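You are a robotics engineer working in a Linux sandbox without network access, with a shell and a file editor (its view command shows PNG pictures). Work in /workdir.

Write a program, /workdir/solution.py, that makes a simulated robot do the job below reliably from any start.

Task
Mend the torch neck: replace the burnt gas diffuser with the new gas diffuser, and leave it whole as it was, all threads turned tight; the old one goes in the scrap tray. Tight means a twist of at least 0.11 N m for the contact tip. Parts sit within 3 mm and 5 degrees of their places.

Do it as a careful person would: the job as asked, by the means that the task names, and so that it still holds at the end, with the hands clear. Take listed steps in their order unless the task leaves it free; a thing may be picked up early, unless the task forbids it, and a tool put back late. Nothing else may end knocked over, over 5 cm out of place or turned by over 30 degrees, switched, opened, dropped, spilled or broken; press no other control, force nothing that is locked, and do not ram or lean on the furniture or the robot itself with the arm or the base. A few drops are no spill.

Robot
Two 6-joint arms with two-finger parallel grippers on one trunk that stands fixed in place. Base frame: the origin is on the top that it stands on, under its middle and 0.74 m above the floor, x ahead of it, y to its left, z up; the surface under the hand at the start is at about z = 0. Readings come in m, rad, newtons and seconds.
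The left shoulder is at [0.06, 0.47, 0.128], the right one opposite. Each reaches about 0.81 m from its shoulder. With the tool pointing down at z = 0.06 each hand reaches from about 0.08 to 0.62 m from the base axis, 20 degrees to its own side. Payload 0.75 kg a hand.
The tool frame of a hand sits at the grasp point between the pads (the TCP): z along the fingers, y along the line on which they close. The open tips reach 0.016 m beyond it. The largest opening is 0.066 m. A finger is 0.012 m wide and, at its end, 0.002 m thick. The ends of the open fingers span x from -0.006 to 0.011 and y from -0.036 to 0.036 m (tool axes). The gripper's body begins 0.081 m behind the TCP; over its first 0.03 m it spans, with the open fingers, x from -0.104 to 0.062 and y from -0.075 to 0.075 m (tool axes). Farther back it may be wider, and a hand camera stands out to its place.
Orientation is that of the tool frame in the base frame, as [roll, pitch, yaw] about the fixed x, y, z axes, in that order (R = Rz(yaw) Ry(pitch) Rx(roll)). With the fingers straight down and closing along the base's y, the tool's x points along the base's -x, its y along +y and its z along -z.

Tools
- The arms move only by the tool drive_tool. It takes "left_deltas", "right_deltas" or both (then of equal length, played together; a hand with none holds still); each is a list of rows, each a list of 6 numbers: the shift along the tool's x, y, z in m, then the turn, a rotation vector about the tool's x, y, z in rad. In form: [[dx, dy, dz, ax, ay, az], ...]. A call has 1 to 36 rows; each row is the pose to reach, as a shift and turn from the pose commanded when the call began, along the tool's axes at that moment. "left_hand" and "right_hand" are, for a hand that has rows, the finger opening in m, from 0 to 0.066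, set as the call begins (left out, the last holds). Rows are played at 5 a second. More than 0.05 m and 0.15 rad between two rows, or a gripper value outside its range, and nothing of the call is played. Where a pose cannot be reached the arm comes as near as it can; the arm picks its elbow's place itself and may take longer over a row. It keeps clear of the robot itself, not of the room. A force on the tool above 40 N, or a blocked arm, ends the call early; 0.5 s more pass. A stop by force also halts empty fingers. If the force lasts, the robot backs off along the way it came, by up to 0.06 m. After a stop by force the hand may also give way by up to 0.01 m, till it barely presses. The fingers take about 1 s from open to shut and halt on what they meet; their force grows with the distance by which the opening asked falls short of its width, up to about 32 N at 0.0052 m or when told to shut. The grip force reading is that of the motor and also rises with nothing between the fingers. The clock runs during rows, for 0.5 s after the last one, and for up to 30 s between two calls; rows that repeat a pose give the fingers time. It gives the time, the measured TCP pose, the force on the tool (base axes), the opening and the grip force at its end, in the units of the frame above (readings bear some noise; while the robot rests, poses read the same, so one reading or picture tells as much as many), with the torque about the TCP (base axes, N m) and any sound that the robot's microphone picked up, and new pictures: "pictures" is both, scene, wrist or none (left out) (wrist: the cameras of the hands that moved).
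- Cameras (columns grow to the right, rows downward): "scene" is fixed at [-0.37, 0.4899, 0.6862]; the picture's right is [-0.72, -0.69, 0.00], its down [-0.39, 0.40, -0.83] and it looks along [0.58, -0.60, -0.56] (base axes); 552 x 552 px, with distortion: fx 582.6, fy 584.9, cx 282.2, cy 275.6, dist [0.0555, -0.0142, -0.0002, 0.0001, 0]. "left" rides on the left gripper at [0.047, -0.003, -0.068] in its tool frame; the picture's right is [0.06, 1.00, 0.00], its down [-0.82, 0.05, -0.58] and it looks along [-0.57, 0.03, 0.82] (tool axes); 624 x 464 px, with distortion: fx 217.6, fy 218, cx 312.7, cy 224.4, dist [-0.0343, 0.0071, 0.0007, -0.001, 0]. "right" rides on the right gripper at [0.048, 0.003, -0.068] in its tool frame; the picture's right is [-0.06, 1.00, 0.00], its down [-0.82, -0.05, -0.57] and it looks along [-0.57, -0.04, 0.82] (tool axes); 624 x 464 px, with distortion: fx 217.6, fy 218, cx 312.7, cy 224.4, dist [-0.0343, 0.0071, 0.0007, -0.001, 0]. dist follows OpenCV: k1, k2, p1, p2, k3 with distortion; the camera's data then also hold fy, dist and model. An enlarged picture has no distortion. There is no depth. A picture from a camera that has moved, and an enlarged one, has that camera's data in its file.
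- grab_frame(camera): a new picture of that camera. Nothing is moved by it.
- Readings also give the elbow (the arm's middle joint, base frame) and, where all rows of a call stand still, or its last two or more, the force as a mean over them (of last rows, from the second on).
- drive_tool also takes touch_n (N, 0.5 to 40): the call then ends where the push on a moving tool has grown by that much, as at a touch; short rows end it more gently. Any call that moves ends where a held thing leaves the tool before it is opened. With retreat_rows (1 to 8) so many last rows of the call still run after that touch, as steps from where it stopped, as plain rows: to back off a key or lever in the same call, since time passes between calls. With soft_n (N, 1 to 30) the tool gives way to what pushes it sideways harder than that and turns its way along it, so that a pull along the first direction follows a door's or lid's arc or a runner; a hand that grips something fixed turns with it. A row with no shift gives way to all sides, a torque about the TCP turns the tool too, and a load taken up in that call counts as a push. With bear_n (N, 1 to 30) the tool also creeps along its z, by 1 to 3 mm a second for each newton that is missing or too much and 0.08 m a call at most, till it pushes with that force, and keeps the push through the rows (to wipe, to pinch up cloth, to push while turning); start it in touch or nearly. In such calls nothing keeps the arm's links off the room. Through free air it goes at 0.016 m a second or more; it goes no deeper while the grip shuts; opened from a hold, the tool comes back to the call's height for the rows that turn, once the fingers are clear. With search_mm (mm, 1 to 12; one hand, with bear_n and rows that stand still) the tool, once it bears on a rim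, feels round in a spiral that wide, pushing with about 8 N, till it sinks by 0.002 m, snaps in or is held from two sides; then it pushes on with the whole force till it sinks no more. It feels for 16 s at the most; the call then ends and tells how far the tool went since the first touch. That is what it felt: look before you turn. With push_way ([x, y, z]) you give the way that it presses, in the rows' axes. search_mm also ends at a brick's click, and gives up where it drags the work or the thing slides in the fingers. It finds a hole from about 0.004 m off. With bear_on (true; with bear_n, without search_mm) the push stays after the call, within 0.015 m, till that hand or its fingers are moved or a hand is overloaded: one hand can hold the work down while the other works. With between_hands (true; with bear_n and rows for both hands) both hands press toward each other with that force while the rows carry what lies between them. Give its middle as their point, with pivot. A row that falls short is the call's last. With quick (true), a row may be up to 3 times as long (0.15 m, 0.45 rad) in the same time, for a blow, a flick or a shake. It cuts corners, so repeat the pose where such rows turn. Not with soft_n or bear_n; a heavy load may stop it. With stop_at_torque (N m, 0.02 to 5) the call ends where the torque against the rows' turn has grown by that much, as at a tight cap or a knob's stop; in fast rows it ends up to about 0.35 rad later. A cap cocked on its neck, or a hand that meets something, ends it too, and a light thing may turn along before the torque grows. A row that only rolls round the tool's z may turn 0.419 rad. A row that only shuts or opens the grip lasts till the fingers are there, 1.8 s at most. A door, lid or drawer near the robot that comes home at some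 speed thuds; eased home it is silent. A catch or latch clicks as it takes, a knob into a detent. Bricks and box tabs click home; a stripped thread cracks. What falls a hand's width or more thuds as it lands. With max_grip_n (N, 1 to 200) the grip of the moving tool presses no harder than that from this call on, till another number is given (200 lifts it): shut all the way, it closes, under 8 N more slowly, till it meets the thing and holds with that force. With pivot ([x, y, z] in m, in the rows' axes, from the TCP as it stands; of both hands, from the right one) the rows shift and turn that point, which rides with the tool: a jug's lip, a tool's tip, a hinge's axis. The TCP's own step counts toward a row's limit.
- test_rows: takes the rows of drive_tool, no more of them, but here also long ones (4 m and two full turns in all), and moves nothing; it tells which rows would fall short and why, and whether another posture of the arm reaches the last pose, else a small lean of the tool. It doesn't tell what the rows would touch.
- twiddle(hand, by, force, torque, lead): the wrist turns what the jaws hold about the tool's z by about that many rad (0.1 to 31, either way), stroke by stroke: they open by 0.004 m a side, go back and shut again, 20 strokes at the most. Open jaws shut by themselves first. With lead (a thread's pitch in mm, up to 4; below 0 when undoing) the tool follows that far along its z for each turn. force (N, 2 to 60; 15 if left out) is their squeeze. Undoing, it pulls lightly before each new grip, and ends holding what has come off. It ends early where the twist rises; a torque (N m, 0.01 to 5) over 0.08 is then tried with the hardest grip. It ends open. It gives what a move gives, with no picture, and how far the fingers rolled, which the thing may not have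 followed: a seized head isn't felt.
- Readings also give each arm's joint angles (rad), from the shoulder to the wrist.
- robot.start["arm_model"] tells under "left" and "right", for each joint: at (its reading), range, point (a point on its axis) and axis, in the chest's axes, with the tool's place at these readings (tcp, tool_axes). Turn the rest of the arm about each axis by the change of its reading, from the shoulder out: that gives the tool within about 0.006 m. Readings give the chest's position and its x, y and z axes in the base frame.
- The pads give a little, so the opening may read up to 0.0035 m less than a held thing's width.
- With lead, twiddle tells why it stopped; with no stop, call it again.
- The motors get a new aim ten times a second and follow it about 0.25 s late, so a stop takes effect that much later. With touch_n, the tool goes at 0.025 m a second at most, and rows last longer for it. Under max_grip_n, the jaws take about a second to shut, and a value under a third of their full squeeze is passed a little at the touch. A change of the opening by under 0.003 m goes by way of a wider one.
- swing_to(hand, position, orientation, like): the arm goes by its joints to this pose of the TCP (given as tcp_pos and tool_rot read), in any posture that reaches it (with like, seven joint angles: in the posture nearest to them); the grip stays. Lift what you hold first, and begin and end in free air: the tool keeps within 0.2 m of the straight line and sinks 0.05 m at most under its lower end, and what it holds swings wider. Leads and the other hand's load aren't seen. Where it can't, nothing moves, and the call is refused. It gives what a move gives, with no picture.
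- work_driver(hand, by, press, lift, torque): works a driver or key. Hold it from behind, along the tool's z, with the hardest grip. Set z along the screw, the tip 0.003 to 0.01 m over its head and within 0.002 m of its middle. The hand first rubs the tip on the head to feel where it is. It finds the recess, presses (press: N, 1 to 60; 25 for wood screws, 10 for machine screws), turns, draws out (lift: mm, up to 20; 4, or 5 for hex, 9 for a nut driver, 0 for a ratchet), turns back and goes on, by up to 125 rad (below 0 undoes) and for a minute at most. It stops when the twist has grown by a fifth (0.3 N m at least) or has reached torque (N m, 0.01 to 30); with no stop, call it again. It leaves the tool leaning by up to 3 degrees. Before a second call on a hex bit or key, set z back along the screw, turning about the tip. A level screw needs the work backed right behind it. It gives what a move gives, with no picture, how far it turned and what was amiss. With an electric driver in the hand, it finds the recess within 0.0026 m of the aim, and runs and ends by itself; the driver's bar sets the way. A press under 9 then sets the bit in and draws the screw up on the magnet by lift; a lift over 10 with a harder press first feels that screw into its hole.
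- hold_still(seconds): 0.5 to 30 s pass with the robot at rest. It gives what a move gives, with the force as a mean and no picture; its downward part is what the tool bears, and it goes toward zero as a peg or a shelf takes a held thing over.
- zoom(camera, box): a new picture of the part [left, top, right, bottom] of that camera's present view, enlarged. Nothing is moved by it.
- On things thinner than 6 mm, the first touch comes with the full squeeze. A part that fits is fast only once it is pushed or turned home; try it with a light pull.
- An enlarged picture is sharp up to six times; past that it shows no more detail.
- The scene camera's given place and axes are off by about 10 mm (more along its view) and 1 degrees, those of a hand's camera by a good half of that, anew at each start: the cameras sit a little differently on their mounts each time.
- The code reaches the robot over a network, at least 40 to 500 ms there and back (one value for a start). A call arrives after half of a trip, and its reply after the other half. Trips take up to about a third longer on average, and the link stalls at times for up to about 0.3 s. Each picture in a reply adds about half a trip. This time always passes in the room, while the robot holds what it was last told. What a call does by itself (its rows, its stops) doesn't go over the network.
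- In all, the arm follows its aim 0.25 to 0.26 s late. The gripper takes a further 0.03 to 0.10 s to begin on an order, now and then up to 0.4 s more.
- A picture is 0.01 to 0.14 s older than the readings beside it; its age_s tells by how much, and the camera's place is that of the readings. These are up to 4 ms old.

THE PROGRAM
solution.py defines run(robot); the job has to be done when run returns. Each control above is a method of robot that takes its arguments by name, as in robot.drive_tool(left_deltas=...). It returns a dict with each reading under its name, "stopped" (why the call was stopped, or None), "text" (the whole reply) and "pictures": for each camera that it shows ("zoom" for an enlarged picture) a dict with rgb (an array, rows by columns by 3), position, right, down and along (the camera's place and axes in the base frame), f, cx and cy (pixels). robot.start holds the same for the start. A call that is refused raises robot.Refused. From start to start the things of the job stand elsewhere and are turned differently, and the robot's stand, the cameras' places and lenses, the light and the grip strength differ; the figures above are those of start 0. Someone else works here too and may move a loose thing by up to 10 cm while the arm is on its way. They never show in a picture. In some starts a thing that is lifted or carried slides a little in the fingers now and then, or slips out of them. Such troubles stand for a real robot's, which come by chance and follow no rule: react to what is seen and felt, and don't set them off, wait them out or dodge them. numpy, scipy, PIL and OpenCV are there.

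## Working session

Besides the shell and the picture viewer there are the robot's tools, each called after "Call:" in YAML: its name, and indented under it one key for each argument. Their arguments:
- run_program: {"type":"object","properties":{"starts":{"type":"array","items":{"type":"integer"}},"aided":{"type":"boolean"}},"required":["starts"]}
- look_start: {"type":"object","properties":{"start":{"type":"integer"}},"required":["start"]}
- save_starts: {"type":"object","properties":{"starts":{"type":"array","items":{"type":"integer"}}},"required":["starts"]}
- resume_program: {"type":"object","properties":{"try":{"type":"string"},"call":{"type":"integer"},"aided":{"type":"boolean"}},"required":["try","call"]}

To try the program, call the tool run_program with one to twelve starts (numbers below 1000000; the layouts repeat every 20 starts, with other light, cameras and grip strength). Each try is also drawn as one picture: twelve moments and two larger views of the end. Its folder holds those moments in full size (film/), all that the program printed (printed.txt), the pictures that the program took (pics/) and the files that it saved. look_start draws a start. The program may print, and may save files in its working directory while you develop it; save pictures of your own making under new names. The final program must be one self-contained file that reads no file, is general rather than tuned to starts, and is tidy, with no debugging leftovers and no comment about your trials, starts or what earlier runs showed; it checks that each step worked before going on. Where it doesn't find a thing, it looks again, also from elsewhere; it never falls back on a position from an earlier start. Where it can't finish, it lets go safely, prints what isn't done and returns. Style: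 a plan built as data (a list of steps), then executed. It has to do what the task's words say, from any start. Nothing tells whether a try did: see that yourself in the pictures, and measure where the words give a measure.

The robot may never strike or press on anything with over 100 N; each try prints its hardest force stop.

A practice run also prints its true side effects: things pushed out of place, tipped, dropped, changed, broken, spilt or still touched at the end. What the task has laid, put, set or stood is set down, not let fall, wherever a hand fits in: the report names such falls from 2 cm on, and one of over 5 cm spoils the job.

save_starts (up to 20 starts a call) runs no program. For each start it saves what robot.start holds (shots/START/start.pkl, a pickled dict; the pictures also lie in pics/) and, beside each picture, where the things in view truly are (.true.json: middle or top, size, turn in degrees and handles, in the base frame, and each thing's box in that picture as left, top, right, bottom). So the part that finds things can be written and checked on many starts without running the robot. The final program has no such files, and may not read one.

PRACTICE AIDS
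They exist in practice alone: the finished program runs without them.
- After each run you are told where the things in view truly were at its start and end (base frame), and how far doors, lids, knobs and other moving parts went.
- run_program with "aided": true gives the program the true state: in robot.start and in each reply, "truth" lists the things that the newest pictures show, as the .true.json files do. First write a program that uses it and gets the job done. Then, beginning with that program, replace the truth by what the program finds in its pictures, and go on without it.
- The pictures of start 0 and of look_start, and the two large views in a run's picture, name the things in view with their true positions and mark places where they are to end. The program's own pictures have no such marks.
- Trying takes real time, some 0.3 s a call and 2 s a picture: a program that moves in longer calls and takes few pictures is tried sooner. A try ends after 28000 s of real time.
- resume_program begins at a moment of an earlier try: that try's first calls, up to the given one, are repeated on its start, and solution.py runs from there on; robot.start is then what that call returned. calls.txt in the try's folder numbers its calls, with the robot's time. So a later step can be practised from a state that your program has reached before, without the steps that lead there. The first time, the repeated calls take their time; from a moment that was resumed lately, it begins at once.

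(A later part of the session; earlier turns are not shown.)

```bash
cd /workdir; wc -l src/*.py; cat src/g_world.py src/h_eyes.py
```

```text
   78 src/a_math.py
  238 src/b_arm.py
   49 src/c_solid.py
  244 src/d_fit.py
   97 src/e_parts.py
   76 src/f_colour.py
  199 src/g_world.py
  186 src/h_eyes.py
  397 src/i_skills.py
  174 src/j_plan.py
 1738 total


# ---------------------------------------------------------------- what stands where, and room to move

class Part:
    """A part of the torch neck. Lengths are in m, heights on the part count from its foot."""

    def __init__(self, name, shape, colour, radius, length, grip, seat, mouth, mounted=True):
        self.name, self.shape, self.colour, self.radius, self.length = name, shape, colour, radius, length
        self.grip = grip        # height at which it is gripped
        self.seat = seat        # height of its foot when it is on the torch
        self.mouth = mouth      # height of its foot when it is just free of the torch
        self.mounted = self.near_torch = mounted
        self.pose = None        # None while it is in a hand or lost

    @property
    def opening(self):
        return 2 * self.radius + 0.018

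    @property
    def rise(self):
        """How far a hand goes straight up to be clear, with the part or of it."""
        return max(self.mouth - self.seat + 0.02, 0.045)


def hand_balls(width):
    """Balls (middle in the tool frame, radius) that cover the hand and the room it needs."""
    balls = []
    for back, count in ((0.002, 2), (0.01, 2), (0.022, 2), (0.038, 2), (0.056, 3), (0.076, 3)):
        thick, half = min(0.001 + 0.25 * back, 0.013), 0.005 + 0.28 * back
        for x in 0.004 - 0.06 * back + np.linspace(-1, 1, count) * (half - 0.8 * thick):
            balls += [(x, side * (width / 2 + thick), FINGER_END - back, thick + 0.002 + 0.06 * back) for side in (1, -1)]
    balls += [(x, y, -0.092, 0.028) for x in (-0.008, 0.008) for y in np.linspace(-0.063, 0.063, 5)]
    balls += [(0, 0, z, 0.045) for z in (-0.13, -0.17, -0.21)]
    balls += [(0.055, 0, -0.082, 0.022), (-0.05, 0, -0.13, 0.03), (-0.088, 0.01, -0.124, 0.038), (-0.088, -0.01, -0.124, 0.038)]
    return np.array(balls)


def arm_balls(arm, q, width, load=True):
    """Middles and radii of the balls that cover an arm in postures q."""
    upper, fore, tool = arm.links(q)
    hand = hand_balls(width)
    if load and arm.held:
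        part = arm.held
        spine = apply(arm.in_hand, np.outer(np.linspace(0.2, 0.8, 4) * part.length, Z))
        hand = np.vstack([hand, np.c_[spine, np.full(4, part.radius + 0.003)]])
    limb = np.c_[np.outer(np.linspace(0, 0.26, 6), Z), np.full(6, 0.055)]
    crook = np.array([[0, 0, arm.chain.upper[2], 0.03]])
    middles = [balls[:, :3] @ np.swapaxes(pose[..., :3, :3], -1, -2) + pose[..., None, :3, 3]
               for pose, balls in ((tool, hand), (fore, limb), (upper, crook))]
    return np.concatenate(middles, -2), np.r_[hand[:, 3], limb[:, 3], crook[:, 3]]


def bench_solid(points):
    """The table, and the walls that may stand right beside the arms' bases and behind the work."""
    return np.min([points[..., 2], 0.575 - np.abs(points[..., 1]), 0.56 - points[..., 0]], axis=0)


def leaflet_solid(points):
    x, y, z = np.moveaxis(points, -1, 0)
    return np.max([np.abs(x) - 0.21, 0.485 * z - 0.874 * (y + 0.096), 0.17 * z + 0.985 * (y - 0.096), z - 0.265], axis=0) - 0.006


def tray_solid(points):
    outer = box(shift(Z * 0.015), [0.067, 0.052, 0.015])(points)
    return np.maximum(outer, -box(shift(Z * 0.1), [0.052, 0.037, 0.097])(points))


class World:
    TRUNK = union([drum(np.eye(4), 0.052, 0.045), rod([0, 0, 0.05], [-0.01, 0, 0.07], 0.04),
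                   rod([0, 0, 0.05], [-0.16, 0, 0.6], 0.03)])
    TORCH = union([box(shift([0, 0.055, 0.004]), [0.04, 0.06, 0.009]), rod([0, 0, 0.1], [0, 0.08, 0.02], 0.014),
                   box(shift([0, 0.05, 0.047]) @ spin(X, np.pi / 4), [0.025, 0.024, 0.024]),
                   rod([0, 0, 0.1], [0, 0, 0.12], 0.0135), rod([0, 0, 0.13], [0, 0, 0.165], 0.0105)])
    FURNITURE = {'tray': (TRAY, tray_solid), 'leaflet': (LEAFLET, leaflet_solid),
                 'block': (BLOCK, box(shift(Z * 0.01), [0.048, 0.028, 0.01]))}

    def __init__(self, arms):
        self.arms, self.torch, self.places, self.strays = arms, None, {}, []
        self.random, self.setbacks = np.random.default_rng(0), 0
        self.parts = {part.name: part for part in (
            Part('shroud', shroud_shape(), 'brown', 0.0134, 0.078, 0.038, 0.132, 0.208),
            Part('tip', tip_shape(), 'brown', 0.007, 0.042, 0.018, 0.166, 0.174),
            Part('burnt diffuser', diffuser_shape(SOOT, RED), 'brown', 0.01, 0.024, 0.014, 0.15, 0.174),
            Part('new diffuser', diffuser_shape(GREY, GREY), 'white', 0.01, 0.024, 0.014, 0.15, 0.174, mounted=False))}

    def whim(self, *shape):
        """Random shares that grow with each setback, so that a new try differs from the last."""
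        return self.random.uniform(0, min(0.2 * self.setbacks, 0.6), shape)

    def seat(self, part):
        return self.torch @ shift(Z * part.seat)

    def in_tray(self, point):
        return 'tray' in self.places and (np.abs(apply(inverse(self.places['tray']), point)[:2]) < [0.06, 0.045]).all()

    def ground(self, point):
        """The point of the table or of the tray's floor that lies under a point."""
        return np.r_[point[:2], 0.004 * self.in_tray(point)]

    def torch_shape(self, without=None):
        shape = stand_shape() + neck_shape()
        if self.parts['shroud'].mounted:
            return shape if without is self.parts['shroud'] else shape + self.parts['shroud'].shape.at(shift(Z * 0.132))
        for part in self.parts.values():
            if part.mounted and part is not without:
                own = part.shape.at(inverse(self.torch) @ part.pose)
                shape += own if part.name == 'tip' else own.blank()     # a diffuser has play, so it is no landmark
        return shape + stud_shape()

    def things(self, without=None):
        """The solids on the table."""
        solids = [World.TRUNK, placed(self.torch, World.TORCH), *self.strays]
        solids += [placed(pose, self.FURNITURE[name][1]) for name, pose in self.places.items()]
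        return solids + [drum(part.pose, part.radius, part.length) for part in self.parts.values()
                         if part.pose is not None and part is not without]

    def obstacles(self, arm, without=None):
        """Everything that this arm has to keep clear of."""
        solids = self.things(without) + [bench_solid]
        for other in self.arms:
            if other is not arm:
                upper, fore, tool = other.links(other.q)
                wrist, palm = apply(tool, -0.2 * Z), apply(tool, -0.1 * Z)
                solids += [rod(upper[:3, 3] * [1, 1, 0], upper[:3, 3], 0.115), rod(fore[:3, 3], wrist, 0.05),
                           rod(palm, apply(tool, -0.13 * Z), 0.115), rod(palm, apply(tool, 0.02 * Z), 0.05)]
        return union(solids + [rod(arm.chain.shoulder * [1, 1, -1], arm.chain.shoulder * [1, 1, 0], 0.115)])

    def room(self, arm, q, width, without=None):
        """The least gap between the arm in postures q and anything else."""
        middles, radii = arm_balls(arm, q, width)
        return (self.obstacles(arm, without)(middles) - radii).min(-1)

    def detours(self, arm, goal):
        """Random ways to the goal by one or two postures in between, most of them drawn in and lifted."""
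        for _ in range(300):
            share = np.sort(self.random.uniform(-0.2, 1.2, (self.random.integers(1, 3), 1)), 0).clip(0, 1)
            vias = arm.chain.tool(arm.q + share * (goal - arm.q))
            inward = unit((arm.chain.shoulder - vias[:, :3, 3]) * [1, 1, 0])
            vias[:, :3, 3] += self.random.uniform(0.2, 1) * (inward * self.random.uniform(-0.1, 0.25, share.shape)
                                                             + Z * self.random.uniform(0, 0.3, share.shape)
                                                             + self.random.normal(0, 0.04, (len(share), 3)))
            yield arm.chain.solve(vias)

    def route(self, arm, goal, without=None):
        """Postures that lead from the present one to the goal, well clear of everything."""
        ends, weights = np.array([arm.q, goal]), np.array([0.45, 0.45, 0.35, 0.12, 0.2, 0.08])
        end_room = self.room(arm, ends, arm.width, without)

        def postures(vias):
            corners = np.vstack([arm.q, np.clip(vias, arm.chain.LOW + 0.1, arm.chain.HIGH - 0.1), goal])
            return np.vstack([np.linspace(a, b, int(norm((b - a) * weights) / 0.015) + 2)[1:]
                              for a, b in zip(corners, corners[1:])])

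        def cramp(path):
            wanted = np.minimum((end_room + 0.2 * norm((path[:, None] - ends) * weights, axis=-1)).min(1), 0.025)
            return norm(np.maximum(wanted - self.room(arm, path, arm.width, without), 0), 6)

        best = (np.inf, None)
        for path in sorted(map(postures, [np.zeros((0, 6)), *self.detours(arm, goal)]), key=len):
            best = min(best, (cramp(path), path), key=lambda entry: entry[0])
            if best[0] < 0.002:
                return path
        vias = best[1][(len(best[1]) * np.array([0.1, 0.3, 0.5, 0.7, 0.9])).astype(int)]
        least = cramp(postures(vias))
        for _ in range(800):
            other = vias + self.random.normal(0, 0.015, 6) / weights * (self.random.random((5, 1)) < 0.3)
            least, vias = min((least, vias), (cramp(postures(other)), other), key=lambda entry: entry[0])
            if least < 0.002:
                break
        print('   ROUTE cramp', best[0], least) #dbg
        if least > 0.012:
            raise Trouble(f'no clear way for the {arm.side} arm')
        return postures(vias)


TILTS = np.radians([-60, -45, -30, -15, 0, 15, 25, 35, 45, 60])
HEADINGS = np.radians(np.arange(0, 360, 15))
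PAD = np.array([0.004, 0, 0.011])   # the point between the finger ends through which a part's axis runs


def hold(part, tilt):
    """The pose of a part in the tool frame when it is gripped with the tool tilted from its axis."""
    return shift(PAD) @ spin(Y, np.pi + tilt) @ shift(-Z * part.grip)


def stances(world, arm, part, pose, in_hand):
    """For each way of holding a part (rows) and each turn of it about its axis (columns): the tool's
    pose when the part is at `pose`, and a mark for it that is below zero where it will not do."""
    tools = pose @ spin(Z, HEADINGS) @ inverse(in_hand)[:, None]
    q = arm.joints_for(shift(np.outer(np.linspace(0, part.rise, 3), Z))[:, None, None] @ tools)
    ease = arm.chain.ease(q).min(0)
    marks = np.minimum(ease / 0.25, 1)
    usable = ease > 0
    middles, radii = arm_balls(arm, q[:, usable], part.opening, load=False)
    gaps = world.obstacles(arm, part)(middles) - radii
    room = (gaps / np.interp(radii, [0.004, 0.025], [0.004, 0.025])).min((0, 2))
    marks[usable] = np.minimum(marks[usable], room) * (1 - 0.06 * np.abs(q[0][usable][:, [3, 5]]).sum(1))
    return tools, marks * (1 - world.whim(*marks.shape))


# ---------------------------------------------------------------- looking

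class Eyes:
    """Keeps the world and the arms' poses up to date from the hand cameras."""
    NEAR, FAR, ASTRAY = (0.002, 0.01), (0.006, 0.03), (0.015, 0.05)    # how far off (m, rad) an arm may be

    def __init__(self, robot, world):
        self.robot, self.world = robot, world
        self.lenses = {arm: View(robot.start['pictures'][arm.side]) for arm in world.arms}
        self.overview = []

    def look(self, arm, at=None, radius=0.0):
        """A hand camera's whole view, or a view enlarged on a ball around a point."""
        if at is None:
            view = View(self.robot.grab_frame(camera=arm.side)['pictures'][arm.side])
        else:
            lens = self.lenses[arm]
            lens.pose = arm.pose @ arm.mount
            share = np.clip(lens.f[1] * radius / norm(at - lens.pose[:3, 3]) / lens.size[1], 1 / 12, 1 / 2)
            middle = np.clip(lens.pixels(at), share * lens.size, (1 - share) * lens.size)
            corners = [int(round(v)) for v in np.r_[middle - share * lens.size, middle + share * lens.size]]
            view = View(self.robot.zoom(camera=arm.side, box=corners)['pictures']['zoom'])
        view.pose = arm.pose @ arm.mount @ inverse(arm.read @ arm.given_mount) @ view.pose
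        view.screen = [placed(arm.pose, fingers_solid(arm.width))]
        return view

    def load(self, arm):
        return [placed(arm.pose @ arm.in_hand, arm.held.shape.solid)] if arm.held else []

    def calibrate(self, arm):
        """Finds where the camera sits on the hand, from the finger ends."""
        views, shapes = [], []
        for width in (0.012, 0.05):
            arm.fingers(width)
            arm.mount = arm.given_mount
            view = self.look(arm, apply(arm.pose, [0.004, 0, FINGER_END]), 0.029)
            view.pose, view.screen = inverse(arm.pose) @ view.pose, []
            views.append(view)
            shapes.append(fingers_shape(arm.width))
        fit = Fit(views, shapes, np.eye(4), views[0].pose, [0.006] * 3 + [0.008] * 3)
        note('fingers', arm, fit) #dbg
        if fit.support < 0.5:
            raise Trouble(f'the {arm.side} camera does not show the fingers clearly')
        arm.mount = inverse(fit.pose) @ arm.given_mount

    def map_table(self, views):
        """Finds the torch and the things that stand about in views from above."""
        world, plate = self.world, PLATE.find(views)
        if plate is None:
            raise Trouble('the torch is not to be seen')
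        guesses = [plate @ spin(Z, yaw) @ shift(-0.055 * Y) for yaw in (0, np.pi)]
        spread = [0.013, 0.013, 0.006, 0.03, 0.03, 0.06]
        sightings = [view for view in views if PLATE.shown(view, plate)]
        fits = max(([Fit([view], world.torch_shape(), guess, guess @ shift(0.1 * Z), spread) for view in sightings]
                    for guess in guesses), key=lambda row: sum(fit.support for fit in row))
        for fit in fits: note('torch', None, fit) #dbg
        fits = [fit for fit in fits if fit.support > 0.45]
        if not fits:
            raise Trouble('the torch is not to be made out')
        top = np.mean([apply(fit.pose, 0.17 * Z) for fit in fits], axis=0)
        across = np.mean([fit.pose[:3, 0] for fit in fits], axis=0)
        world.torch = on_table(top[0], top[1], np.arctan2(across[1], across[0]))
        for fit in fits:
            fit.views[0].pose = world.torch @ inverse(fit.pose) @ fit.views[0].pose
        for part in world.parts.values():
            if part.mounted:
                part.pose = world.seat(part)
        places = {name: panel.find(views) for name, (panel, _) in world.FURNITURE.items()}
        world.places = {name: pose for name, pose in places.items() if pose is not None}
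        self.overview = views

    def fix(self, arm, doubt, close=None):
        """Corrects the arm's pose by the torch, if wanted from a close view that is centred on some height."""
        world, views = self.world, []
        if doubt != self.NEAR:
            views.append(self.look(arm))
        views.append(self.look(arm, apply(world.torch, Z * (close or 0.165)), 0.03 if close else 0.055))
        fit = Fit(views, world.torch_shape(), world.torch, arm.pose, np.repeat(doubt, 3), self.load(arm))
        note('fix', arm, fit) #dbg
        if fit.support > 0.5:
            arm.correct(world.torch @ inverse(fit.pose))
        elif doubt != self.ASTRAY:
            self.fix(arm, self.FAR if doubt == self.NEAR else self.ASTRAY)
        else:
            raise Trouble(f'the {arm.side} camera does not show the torch clearly')

    def check_grip(self, arm):
        """Measures how the part sits in the fingers, in which it may have slid or swung."""
        part, pose = arm.held, arm.pose @ arm.in_hand
        view = self.look(arm, apply(pose, Z * part.length / 2), 0.55 * part.length + 0.014)
        pivot = arm.pose @ frame(np.c_[np.cross(Y, arm.in_hand[:3, 2]), Y, arm.in_hand[:3, 2]], PAD)
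        pivot[:3, :3] = Rotation.from_matrix(pivot[:3, :3]).as_matrix()
        fits = []
        for scale in (1, 2.5):
            spread = [0.0015 * scale, 0.0004, (0.002 + 0.07 * part.length) * scale, 0.012, 0.07 * scale ** 1.5, 0.012]
            fits.append(Fit([view], part.shape, pose, pivot, spread))
            note('grip', arm, fits[-1]) #dbg
            if fits[-1].support > 0.65:
                break
        fit = max(fits, key=lambda fit: fit.support)
        if fit.support > 0.45:
            arm.in_hand = inverse(arm.pose) @ fit.pose

    def on_torch(self, arm, part, guess):
        """Tells whether a part is on the torch, and if so notes how high it stands and how it is turned."""
        view = self.look(arm, apply(guess, Z * part.length / 2), 0.5 * part.length + 0.008)
        turning = 0.25 * (part.name == 'tip')
        fit = Fit([view], part.shape, guess, guess, [0.0004, 0.0004, 0.002, 0.004, 0.004, turning],
                  [self.world.torch_shape(part).at(self.world.torch).solid])
        note('on torch ' + part.name, arm, fit) #dbg
        if fit.support > 0.45:
            part.pose, part.mounted = guess @ from_row(as_row(inverse(guess) @ fit.pose) * [0, 0, 1, 0, 0, 1]), True
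        return fit.support > 0.45

    def measure(self, arm, part):
        if not self.on_torch(arm, part, part.pose):
            part.pose, part.mounted = None, False
            raise Trouble(f'the {part.name} is not to be seen on the torch')

    def spots(self, view, part):
        """Places on the table where a view shows a spot of the part's colour and size."""
        _, _, stats, middles = cv2.connectedComponentsWithStats(view.masks[part.colour].astype('u1'))
        if len(middles) < 2:
            return []
        places = view.on_level(middles[1:], part.radius)
        depth = (places - view.pose[:3, 3]) @ view.pose[:3, 2]
        share = stats[1:, cv2.CC_STAT_AREA] * depth ** 2 / (view.f[0] ** 2 * 2 * part.radius * part.length)
        keep = within_work_area(places) & (share > 0.15) & (share < 4)
        places, share = places[keep], share[keep]
        keep = view.clear(places, self.world.things(part)[2:]) if len(places) else []
        return list(places[keep][np.argsort(np.abs(np.log(share[keep])))][:4])

    def sight(self, arm, part, guess, doubt):
        """Looks closely at a part on the table; tells whether it is there, and notes its pose."""
        middle = apply(guess, Z * part.length / 2)
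        view = self.look(arm, middle, 0.5 * part.length + 0.008 + 2.5 * doubt[0])
        fit = Fit([view], part.shape, guess, shift(middle), np.repeat(doubt, 3) * [1, 1, 1, 1, 1, 0],
                  self.world.things(part)[1:2])
        note('sight ' + part.name, arm, fit) #dbg
        if fit.support < 0.55 or fit.count < 45:
            return False
        found = apply(fit.pose, Z * part.length / 2)
        part.pose = shift((found - middle) * [1, 1, 0]) @ guess
        if norm(found - view.pose[:3, 3]) < 0.2:
            arm.correct(part.pose @ inverse(fit.pose))
        return True

    def spot(self, arm, part, view=None):
        """Looks for a part in all that a hand's camera shows."""
        for place in self.spots(view or self.look(arm), part):
            if self.sight(arm, part, shift(self.world.ground(place)), self.FAR):
                return True
        return False

    def sight_tray(self, arm, anew):
        """Finds the tray in a hand camera's view, near its last place or anew; tells whether it is there."""
        view = self.look(arm)
        guess = TRAY.find([view]) if anew else self.world.places.get('tray')
        if guess is None:
            return False
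        fit = Fit([view], tray_shape(), guess, guess, [0.012, 0.012, 0.005, 0.02, 0.02, 0.1], self.load(arm))
        note('tray', arm, fit) #dbg
        if fit.support > 0.55:
            self.world.places['tray'] = on_table(*fit.pose[:2, 3], np.arctan2(fit.pose[1, 0], fit.pose[0, 0]))
        return fit.support > 0.55

    def bare(self, views, places, radius):
        """Which places the views show as bare table, out to that radius."""
        disc = np.vstack([circle(16) * radius * k / 3 for k in range(4)])
        shares = []
        for view in views:
            pixels = view.pixels(places[:, None] + disc)
            shares.append((view.sample(view.masks['table'], pixels) & view.shows(pixels)).mean(1))
        return np.max(shares, axis=0) > 0.96

    def still_bare(self, arm, place):
        """Tells whether nothing has come to stand on a place under the hand."""
        view = self.look(arm)
        disc = place[:3, 3] + np.vstack([circle(6 * k) * 0.006 * k for k in range(1, 6)])
        pixels = view.pixels(disc[view.clear(disc, self.load(arm))])
        pixels = pixels[view.shows(pixels)]
        foreign = np.any([view.sample(view.masks[colour], pixels) for colour in ('red', 'white', 'wood')], axis=0)
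        print('   foreign', foreign.sum(), len(pixels)) #dbg
        return foreign.sum() < 4
```

```bash
cd /workdir; cat src/i_skills.py src/j_plan.py
```

```text
# ---------------------------------------------------------------- skills

ENTRY = 0.174       # height of a part's foot where the tight fit on the torch begins
PITCH = 0.00125     # of the tip's thread
THREAD_START = 0.1707    # height of the tip's foot when it stands on the thread
SNUG, TIGHT, AMPLE = 0.08, 0.12, 0.18    # N m: the tip is seated; is surely tight; needs no more
DOWN = spin(Y, np.pi)
UPRIGHT_HOLD = DOWN @ shift(-0.028 * Z) @ spin(Z, np.pi / 6)    # the tip on the wrist's roll axis, gripped narrowest


class Skills:
    """What the arms can do with the parts."""

    def __init__(self, robot):
        self.robot = robot
        self.arms = [Arm(robot, side) for side in ('left', 'right')]
        self.world = World(self.arms)
        self.eyes = Eyes(robot, self.world)
        self.tip_arm = None

    # ---- moving about

    def travel(self, arm, pose, without=None):
        arm.follow(list(self.world.route(arm, arm.joints_for(pose), without)))
        self.check_hold(arm)
        if arm.stopped:
            raise Trouble(f'the {arm.side} arm was stopped on its way: {arm.stopped}')

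    def rest(self, *arms):
        for arm in arms:
            pose = shift([0.27, 0.43 * arm.sign, 0.14]) @ spin(Z, -0.19 * arm.sign) @ DOWN
            if norm(arm.pose[:3, 3] - pose[:3, 3]) > 0.04:
                self.travel(arm, pose)

    def back_off(self):
        """Takes each hand straight up from whatever it is close to."""
        for arm in self.arms if self.world.torch is not None else ():
            if not arm.held and arm.width < 0.02:
                arm.fingers(0.035)
            for _ in range(4):
                if self.world.room(arm, arm.q, arm.width) < 0.008:
                    arm.line(above(arm.pose, 0.025), step=0.005)

    def other(self, arm):
        return self.arms[arm is self.arms[0]]

    def holder(self, part):
        return next((arm for arm in self.arms if arm.held is part), None)

    def check_hold(self, arm):
        part = arm.held
        if part and arm.width < 0.005:
            arm.held = None
            arm.fingers(part.opening)
            arm.line(above(arm.pose, 0.025))
            raise Trouble(f'the {part.name} has slipped out of the fingers')

    # ---- finding things

    def survey(self):
        views = []
        for x in (0.26, 0.08):
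            for arm in self.arms:
                arm.line(shift([x + 0.15 * self.world.whim(), (0.14 + 0.2 * self.world.whim()) * arm.sign, 0.335]) @ DOWN, 0.03)
            for arm in self.arms:
                if arm.mount is arm.given_mount:
                    self.eyes.calibrate(arm)
                views.append(self.eyes.look(arm))
        self.eyes.map_table(views)
        new = self.world.parts['new diffuser']
        for arm, view in zip(self.arms, views[2:]):
            arm.correct(view.pose @ inverse(arm.pose @ arm.mount))
            if new.pose is None:
                self.eyes.spot(arm, new, view)
        self.rest(*self.arms)

    def look_outs(self):
        """Takes the hands to one look-out after another, and gives the arm each time."""
        for x, y in ((0.26, 0.14), (0.1, 0.14), (0.26, 0.03), (0.14, 0.27), (0.36, 0.25)):
            for arm in sorted(self.arms, key=lambda arm: arm.held is not None):
                self.rest(self.other(arm))
                self.travel(arm, shift([x, y * arm.sign, 0.32]) @ DOWN)
                yield arm

    def search(self, part):
        if not any(self.eyes.spot(arm, part) for arm in self.look_outs()):
            raise Trouble(f'the {part.name} is not to be found')

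    def search_tray(self):
        if not any(self.eyes.sight_tray(arm, True) for arm in self.look_outs()):
            raise Trouble('the scrap tray is not to be found')

    # ---- choosing grasps and places

    def best_grasp(self, arm, part, target=None, pose=None):
        """The mark, the tool's pose and the hold for picking a part up, if it then has to go to a target."""
        holds = np.array([hold(part, tilt) for tilt in TILTS])
        tools, marks = stances(self.world, arm, part, part.pose if pose is None else pose, holds)
        if target is not None:
            marks = np.minimum(marks, stances(self.world, arm, part, target, holds)[1].max(1, keepdims=True)) + 0.1 * marks
        marks = marks * np.interp(np.degrees(TILTS), [-60, -15, 0, 25, 45, 60], [0.3, 0.6, 0.8, 1, 1, 0.8])[:, None]
        best = np.unravel_index(marks.argmax(), marks.shape)
        return marks[best], tools[best], holds[best[0]]

    def free_place(self, part, arms):
        """A bare place on the table, out of the way, that suits these arms."""
        places = np.array([(x, y, 0) for x in np.arange(0.06, 0.42, 0.03) for y in np.arange(-0.3, 0.31, 0.03)])
        room = union(self.world.things(part))(places + 0.02 * Z)
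        keep = (room > 0.045) & self.eyes.bare(self.eyes.overview, places, 0.03)
        best = (0, None)
        for place, gap in zip(places[keep], room[keep]):
            mark = np.interp(gap, [0, 0.1], [0.3, 1]) * np.interp(abs(place[1]), [0, 0.18, 0.3], [0.8, 1, 0.9])
            for arm in arms:
                if mark > best[0]:
                    ways = [arm.in_hand] if arm.held is part else [hold(part, tilt) for tilt in np.radians([25, 35, 45])]
                    mark *= max(stances(self.world, arm, part, shift(place), np.array(ways))[1].max(), 0)
            best = max(best, (mark, shift(place)), key=lambda entry: entry[0])
        if best[1] is None:
            raise Trouble(f'no room to stand the {part.name}')
        return best[1]

    def marks(self, arm, pose):
        """How well the held part gets to that pose, for each turn about its own axis."""
        return stances(self.world, arm, arm.held, pose, arm.in_hand[None])[1][0]

    def heading(self, arm, pose):
        marks = self.marks(arm, pose)
        if marks.max() <= 0:
            raise Trouble(f'the {arm.side} arm cannot get the {arm.held.name} there')
        return spin(Z, HEADINGS[marks.argmax()])

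    # ---- picking up and setting down

    def close_on(self, arm, part, in_hand):
        arm.fingers(0.0)
        if abs(arm.width - 2 * part.radius + 0.001) > 0.0035:
            arm.fingers(part.opening)
            arm.line(above(arm.pose, part.rise))
            raise Trouble(f'the fingers did not close on the {part.name}')
        arm.held, arm.in_hand, part.pose = part, in_hand, None

    def pick(self, arm, part, target=None):
        """Takes a part from the table or off the torch."""
        self.rest(self.other(arm))
        mark, tool, in_hand = self.best_grasp(arm, part, target)
        if mark <= 0:
            raise Trouble(f'the {arm.side} arm cannot get at the {part.name}')
        grasp = inverse(part.pose) @ tool
        arm.fingers(part.opening)
        self.travel(arm, above(tool, part.rise))
        for height, doubt in ((0.012, Eyes.FAR), (0.0, Eyes.NEAR)):
            if part.mounted:
                self.eyes.fix(arm, doubt)
            elif not self.eyes.sight(arm, part, part.pose, doubt):
                part.pose = None
                self.eyes.spot(arm, part)
                arm.line(above(tool, part.rise + 0.01))
                raise Trouble(f'the {part.name} is not where it was')
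            arm.settle(above(part.pose @ grasp, (arm.pose - part.pose @ grasp)[2, 3]), PAD, across=0.002, height=0.005, angle=0.03)
            arm.line(above(part.pose @ grasp, height))
        arm.settle(part.pose @ grasp, PAD, across=0.0012, angle=0.02)
        tool, mounted = part.pose @ grasp, part.mounted
        self.close_on(arm, part, inverse(arm.pose) @ part.pose)
        part.mounted, part.near_torch = False, mounted
        arm.line(above(tool, part.rise), step=0.005)
        self.check_hold(arm)
        self.eyes.check_grip(arm)

    def release(self, arm, pose):
        part = arm.held
        arm.relax()
        arm.fingers(part.opening)
        arm.held, part.pose = None, pose

    def set_down(self, arm, place):
        """Stands the held part on the table or in the tray."""
        part = arm.held
        place = place @ self.heading(arm, place)
        self.travel(arm, above(place @ inverse(arm.in_hand), 0.045))
        self.eyes.check_grip(arm)
        if place[2, 3] == 0 and not self.eyes.still_bare(arm, place):
            self.world.strays.append(drum(place, 0.03, 0.03))
            raise Trouble(f'something stands where the {part.name} was to go')
        tool = place @ inverse(arm.in_hand)
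        arm.line(above(tool, 0.018))
        if arm.lower(above(tool, -0.02), arm.in_hand[:3, 3]) < 0.001:
            arm.line(above(tool, 0.04))
            raise Trouble(f'there is nothing under the {part.name}')
        self.check_hold(arm)
        arm.correct(shift(Z * (place - arm.pose @ arm.in_hand)[2, 3]))
        self.release(arm, shift((arm.pose @ arm.in_hand - place)[:3, 3]) @ place)
        part.near_torch = False
        arm.line(above(arm.pose, 0.015))
        stands = any(self.eyes.sight(arm, part, part.pose, doubt) for doubt in (Eyes.NEAR, Eyes.FAR))
        arm.line(above(arm.pose, part.rise - 0.015))
        if not stands:
            part.pose = None
            raise Trouble(f'the {part.name} does not stand')

    def tray_floor(self):
        return above(self.world.places['tray'], 0.004)

    def put_in_tray(self, arm):
        for height in (0.13, 0.06):
            place = self.tray_floor() @ self.heading(arm, self.tray_floor())
            self.travel(arm, above(place @ inverse(arm.in_hand), height))
            if not (self.eyes.sight_tray(arm, False) or self.eyes.sight_tray(arm, True)):
                del self.world.places['tray']
                raise Trouble('the scrap tray is not where it was')
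        self.set_down(arm, self.tray_floor())

    # ---- putting parts on the torch

    def foot_height(self, arm):
        """Measures how high the held part's foot is, and corrects the arm's pose by the torch below it."""
        self.check_hold(arm)
        self.eyes.check_grip(arm)
        self.eyes.fix(arm, Eyes.NEAR, np.clip((arm.pose @ arm.in_hand)[2, 3] - 0.013, 0.115, 0.16))
        print('   foot', (inverse(self.world.torch) @ arm.pose @ arm.in_hand)[:3, 3] * 1e3, arm.force) #dbg
        return (arm.pose @ arm.in_hand)[2, 3]

    def insert(self, arm, heading, depth):
        """Lowers the held part on the torch until its foot is at that height."""
        part, eyes = arm.held, self.eyes
        at = lambda height: self.world.torch @ shift(Z * height) @ heading @ inverse(arm.in_hand)
        self.rest(self.other(arm))
        self.travel(arm, at(part.mouth + 0.025))
        part.near_torch = True
        eyes.check_grip(arm)
        eyes.fix(arm, Eyes.FAR)
        arm.settle(at(part.mouth + 0.02), arm.in_hand[:3, 3], across=0.0012, height=0.006)
        for _ in range(3):
            arm.line(at(ENTRY + 0.008), step=0.005)
            self.foot_height(arm)
            for leeway in np.linspace(0.0015, 0.005, 6):
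                arm.lower(at(depth - 0.004), arm.in_hand[:3, 3])
                if self.foot_height(arm) < depth + leeway:
                    return
                arm.slide(at(depth), arm.in_hand[:3, 3])
        arm.line(at(part.mouth + 0.025))
        raise Trouble(f'the {part.name} does not go on')

    def put_on(self, arm):
        part, seat = arm.held, self.world.seat(arm.held)
        arm.sounds = ''
        self.insert(arm, self.heading(arm, seat), part.seat)
        for push in (8, 14, 20) if part.name == 'shroud' else ():
            if 'snap' not in arm.sounds:
                arm.lower(above(arm.pose, -0.01), arm.in_hand[:3, 3], push)
        self.release(arm, seat)
        part.mounted = True
        arm.line(above(arm.pose, part.rise))
        self.eyes.fix(arm, Eyes.NEAR)
        self.eyes.measure(arm, part)

    # ---- the thread

    def stroke_range(self, arm, pose):
        """A mark for the best wrist stroke round the tip, the tool's pose where it begins, and its angle."""
        tip = self.world.parts['tip']
        tools = pose @ spin(Z, np.arange(6) * np.pi / 3) @ inverse(UPRIGHT_HOLD)
        options = []
        for tool, stroke in ((tool, k * np.pi / 3) for tool in tools for k in (1, 2, 3, 4)):
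            sweep = arm.joints_for(above(tool, 0.03)) + np.outer(np.linspace(0, stroke, 16), np.eye(6)[5])
            ease = min(arm.chain.ease(sweep).min(), 10 * self.world.room(arm, sweep, tip.opening, tip).min())
            options.append((min(ease, 0.15) * stroke + 0.2 * ease, tool, stroke))
        return max(options, key=lambda option: option[0])

    def roll(self, arm, angle, rise=0.0, pace=0.3, **options):
        """Turns the hand about the tip's axis; a positive angle screws in."""
        axis = arm.in_hand if arm.held else UPRIGHT_HOLD
        shares = np.linspace(0, 1, min(int(abs(angle) / pace) + 2, 36))[1:]
        arm.drive([axis @ shift(Z * rise * share) @ spin(Z, -angle * share) @ inverse(axis) for share in shares], **options)

    def turn_in(self, arm, angle, torque):
        """Screws in at an even pace; tells whether the twist has reached that torque."""
        self.roll(arm, angle, -PITCH * angle / (2 * np.pi), 0.025, stop_at_torque=torque)
        print('   turn', angle, torque, arm.stopped, arm.width) #dbg
        return 'torque' in (arm.stopped or '')

    def comes_out(self, arm):
        """Pulls lightly on the tip in the fingers and lifts it clear if it follows; tells whether it has."""
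        before = arm.pose
        arm.line(above(before, 0.007), free=False)
        print('   pulled', (arm.pose - before)[:3, 3] * 1e3, arm.width, arm.force, arm.stopped) #dbg
        if (arm.pose - before)[2, 3] < 0.001:
            return False
        arm.line(above(before, 0.012), free=False)
        if self.foot_height(arm) < THREAD_START + 0.004:
            return False
        arm.line(above(before, 0.035), step=0.005)
        self.check_hold(arm)
        return True

    def reach_round_tip(self, arm, undo):
        """Brings the open fingers round the tip's flats. Gives the tool's pose there and the stroke."""
        tip = self.world.parts['tip']
        self.rest(self.other(arm))
        arm.fingers(tip.opening)
        _, tool, stroke = self.stroke_range(arm, tip.pose)
        self.travel(arm, above(tool @ spin(Z, stroke / 2), 0.04))
        self.eyes.fix(arm, Eyes.FAR)
        self.eyes.measure(arm, tip)
        _, tool, stroke = self.stroke_range(arm, tip.pose)
        tool = tool @ spin(Z, stroke * undo)
        for height in (0.035, 0.012):
            arm.line(above(tool, height))
            self.eyes.fix(arm, Eyes.NEAR)
        return tool, stroke

    def grip_flats(self, arm, tool):
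        tip = self.world.parts['tip']
        arm.line(tool)
        arm.settle(tool, across=0.0008, height=0.0025)
        arm.fingers(0.0)
        if not 0.0105 < arm.width < 0.017:
            arm.fingers(tip.opening)
            arm.line(above(tool, tip.rise))
            raise Trouble('the fingers did not close on the tip')

    def unscrew(self):
        """Turns the tip out, stroke by stroke, until it follows a light pull."""
        arm, tip = self.tip_arm, self.world.parts['tip']
        tool, stroke = self.reach_round_tip(arm, undo=True)
        rise = PITCH * stroke / (2 * np.pi)
        for _ in range(int(8 * PITCH / rise)):
            self.grip_flats(arm, tool)
            self.roll(arm, -stroke, rise + 0.001)
            tool, pose = above(tool, rise), above(tip.pose, rise)
            if pose[2, 3] > THREAD_START + 0.3 * PITCH:
                arm.held, arm.in_hand, tip.pose, tip.mounted = tip, UPRIGHT_HOLD, None, False
                if self.comes_out(arm):
                    return
            arm.relax()
            arm.fingers(tip.opening)
            arm.held, tip.pose, tip.mounted = None, pose, True
            self.roll(arm, stroke)
        arm.line(above(tool, tip.rise))
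        raise Trouble('the tip does not come out')

    def start_thread(self, arm):
        """Sets the held tip in its hole and gives it the first stroke."""
        tip, seat = arm.held, self.world.seat(arm.held)
        self.rest(self.other(arm))
        self.insert(arm, inverse(seat) @ self.stroke_range(arm, seat)[1] @ UPRIGHT_HOLD, THREAD_START)
        self.turn_in(arm, np.pi / 2, SNUG)
        across = (arm.pose @ arm.in_hand)[:3, 0]
        if self.comes_out(arm):
            raise Trouble('the thread has not caught')
        self.release(arm, above(on_table(*seat[:2, 3], np.arctan2(across[1], across[0])), THREAD_START))
        tip.mounted = True
        arm.line(above(arm.pose, 0.035))

    def pull_tight(self, arm, friction):
        """Turns on in small steps until the twist is ample or the fingers ride over the tip's corners.
        Gives the greatest twist."""
        twists = [0.0]
        while len(twists) < 14 and twists[-1] < AMPLE:
            self.roll(arm, 0.05)
            twists.append(arm.twist() - friction)
        print('   twists', round(max(twists), 2), len(twists), arm.squeeze); print('   all', np.round(twists, 3), 'friction', round(friction, 3)) #dbg
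        return max(twists)

    def tighten(self):
        """Turns the tip in by whole strokes until it is snug, and then pulls it tight with a new grip."""
        arm, tip = self.tip_arm, self.world.parts['tip']
        tool, stroke = self.reach_round_tip(arm, undo=False)
        friction, twists, snug = 0.0, [], False
        for angle in (0.06, -0.06):
            self.roll(arm, angle)
            friction += np.sign(angle) * arm.twist() / 2
        for _ in range(int(12 * np.pi / stroke) + 4):
            self.grip_flats(arm, tool)
            before = arm.q[5]
            if snug:
                twists.append(self.pull_tight(arm, friction))
                snug = twists[-1] > SNUG
                before += 0.3 * snug * (twists[-1] < AMPLE)     # what the fingers have slipped
            else:
                snug = self.turn_in(arm, stroke, SNUG)
            turned, stopped = arm.q[5] - before, arm.stopped
            arm.relax()
            arm.fingers(tip.opening)
            tip.pose = tip.pose @ shift(-Z * PITCH * turned / (2 * np.pi)) @ spin(Z, -turned)
            if snug or stopped:
                self.eyes.fix(arm, Eyes.NEAR)
                self.eyes.measure(arm, tip)
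            print('   turned', turned, 'tip at', tip.pose[2, 3]) #dbg
            if max(twists, default=0) >= AMPLE or sum(twist > TIGHT for twist in twists) > 1:
                break
            _, tool, stroke = self.stroke_range(arm, tip.pose)
            self.roll(arm, arm.joints_for(tool)[5] - arm.q[5])
        arm.line(above(arm.pose, 0.04))
        if max(twists, default=0) < TIGHT:
            raise Trouble('the tip does not come tight')


# ---------------------------------------------------------------- the job

class Job(Skills):
    """The steps of the job. Each goes on from the state that things are in, so it can be tried again."""
    EASY = 0.33     # a grasp with a lower mark is used only where there is no other

    def free_arms(self):
        return [arm for arm in self.arms if arm.held is None]

    def view_torch(self, part):
        """Brings a hand to where its camera shows the part's seat, and gives that arm."""
        self.rest(*self.arms)
        seat = self.world.seat(part)
        (_, tool, _), arm = max(((self.best_grasp(arm, part, pose=seat), arm) for arm in self.free_arms() or self.arms),
                                key=lambda option: option[0][0])
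        if arm.held is None:
            arm.fingers(0.05)
        self.travel(arm, above(tool, 0.06))
        self.eyes.fix(arm, Eyes.FAR)
        return arm

    def find(self, part):
        """Makes sure that it is known where a part is."""
        if self.holder(part):
            self.check_hold(self.holder(part))
        elif part.pose is None:
            if not (part.near_torch and self.eyes.on_torch(self.view_torch(part), part, self.world.seat(part))):
                self.search(part)

    def take(self, part, target=None):
        """Gives the arm that holds the part; it is picked up by the arm that gets it to the target best."""
        self.find(part)
        if not self.holder(part):
            self.rest(*self.arms)
            mark, arm = max(((self.best_grasp(arm, part, target)[0], arm) for arm in self.free_arms()), key=lambda o: o[0])
            if target is not None and mark < 0.12:
                return self.take(part)
            self.pick(arm, part, target)
        return self.holder(part)

    def fetch(self, part, target):
        """Gives an arm that holds the part so that it gets to the target, if need be by way of the table."""
        arm = self.take(part, target)
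        if self.marks(arm, target).max() <= 0:
            self.set_down(arm, self.free_place(part, self.free_arms() + [arm]))
            arm = self.take(part, target)
        return arm

    def is_home(self, part):
        return part.mounted and part.pose[2, 3] < part.seat + 0.0018

    def is_scrapped(self, part):
        return part.pose is not None and self.world.in_tray(part.pose[:3, 3])

    # ---- steps

    def stand_aside(self, part):
        self.find(part)
        if part.mounted or self.holder(part):
            arm = self.take(part)
            self.set_down(arm, self.free_place(part, [arm]))

    def share_work(self, tip, new):
        """One arm is to work the tip and keep it, while the other changes the diffuser."""
        self.rest(*self.arms)
        self.tip_arm = max(self.arms[::-1], key=lambda arm: round(self.stroke_range(arm, tip.pose)[0], 2))
        self.bring_near(new, self.EASY)

    def bring_near(self, part, least):
        """Lets the tip's arm hand a part over by way of the table if the other arm cannot get at it."""
        self.find(part)
        helper, seat = self.other(self.tip_arm), self.world.seat(part)
        if self.tip_arm.held is part or (part.pose is not None and self.best_grasp(helper, part, seat)[0] < least):
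            if self.tip_arm.held not in (None, part):
                self.start_thread(self.tip_arm)
            if self.tip_arm.held is None:
                self.pick(self.tip_arm, part)
            self.set_down(self.tip_arm, self.free_place(part, self.arms))

    def take_tip_out(self, tip):
        self.find(tip)
        if tip.mounted:
            self.unscrew()

    def take_off(self, part):
        """Takes a part off the torch, straight to the scrap tray if the free arm reaches that."""
        self.find(part)
        if part.mounted or self.holder(part):
            tray = self.tray_floor() if 'tray' in self.world.places else None
            arm = self.take(part, tray)
            if tray is not None and self.marks(arm, tray).max() > 0.1:
                self.put_in_tray(arm)
            else:
                self.set_down(arm, self.free_place(part, self.arms))

    def change_in(self, part, tip):
        self.bring_near(part, 0.05)
        self.take_tip_out(tip)
        self.mount(part)

    def mount(self, part):
        self.find(part)
        if not self.is_home(part):
            self.put_on(self.fetch(part, self.world.seat(part)))
        if not self.is_home(part):
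            raise Trouble(f'the {part.name} is not home')

    def screw_in(self, tip):
        self.find(tip)
        if self.holder(tip):
            self.start_thread(self.holder(tip))
        if not tip.mounted:
            raise Trouble('the tip lies on the table')
        self.tighten()
        if not self.is_home(tip):
            self.unscrew()
            raise Trouble('the tip binds before it is home')

    def scrap(self, part):
        self.find(part)
        if not self.is_scrapped(part):
            if 'tray' not in self.world.places:
                self.search_tray()
            self.put_in_tray(self.fetch(part, self.tray_floor()))

    def clear_hands(self):
        self.rest(*self.arms)

    def attempt(self, action, tries):
        """Tries something until it works, so many times at the most; tells whether it has."""
        for self.world.setbacks in range(tries):
            try:
                if self.world.setbacks:
                    self.back_off()
                action()
                return True
            except (Trouble, self.robot.Refused, ArithmeticError, ValueError) as trouble:
                print('  trouble:', trouble)
        return False

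    def let_go(self):
        """Sets down what the hands hold and takes them out of the way, as far as that can be done."""
        if self.world.torch is not None:
            self.attempt(self.back_off, 1)
            for arm in self.arms:
                self.attempt(lambda: arm.held and self.set_down(arm, self.free_place(arm.held, [arm])), 3)
                self.attempt(lambda: self.rest(arm), 3)


PLAN = [
    ('look the table over', Job.survey),
    ('take the shroud off and stand it aside', Job.stand_aside, 'shroud'),
    ('get the new diffuser within reach', Job.share_work, 'tip', 'new diffuser'),
    ('unscrew the contact tip', Job.take_tip_out, 'tip'),
    ('take the burnt diffuser off', Job.take_off, 'burnt diffuser'),
    ('put the new diffuser on', Job.change_in, 'new diffuser', 'tip'),
    ('screw the contact tip in tight', Job.screw_in, 'tip'),
    ('put the shroud on', Job.mount, 'shroud'),
    ('see the burnt diffuser into the scrap tray', Job.scrap, 'burnt diffuser'),
    ('take the hands clear', Job.clear_hands),
]


def run(robot):
    job = Job(robot)
    for index, (words, step, *names) in enumerate(PLAN):
        print(words)
        if not job.attempt(lambda: step(job, *map(job.world.parts.get, names)), 6):
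            job.let_go()
            print('Not done:', '; '.join(entry[0] for entry in PLAN[index:]))
            return
    print('Done: the torch neck is whole with its new diffuser, and the burnt one is in the scrap tray.')
```

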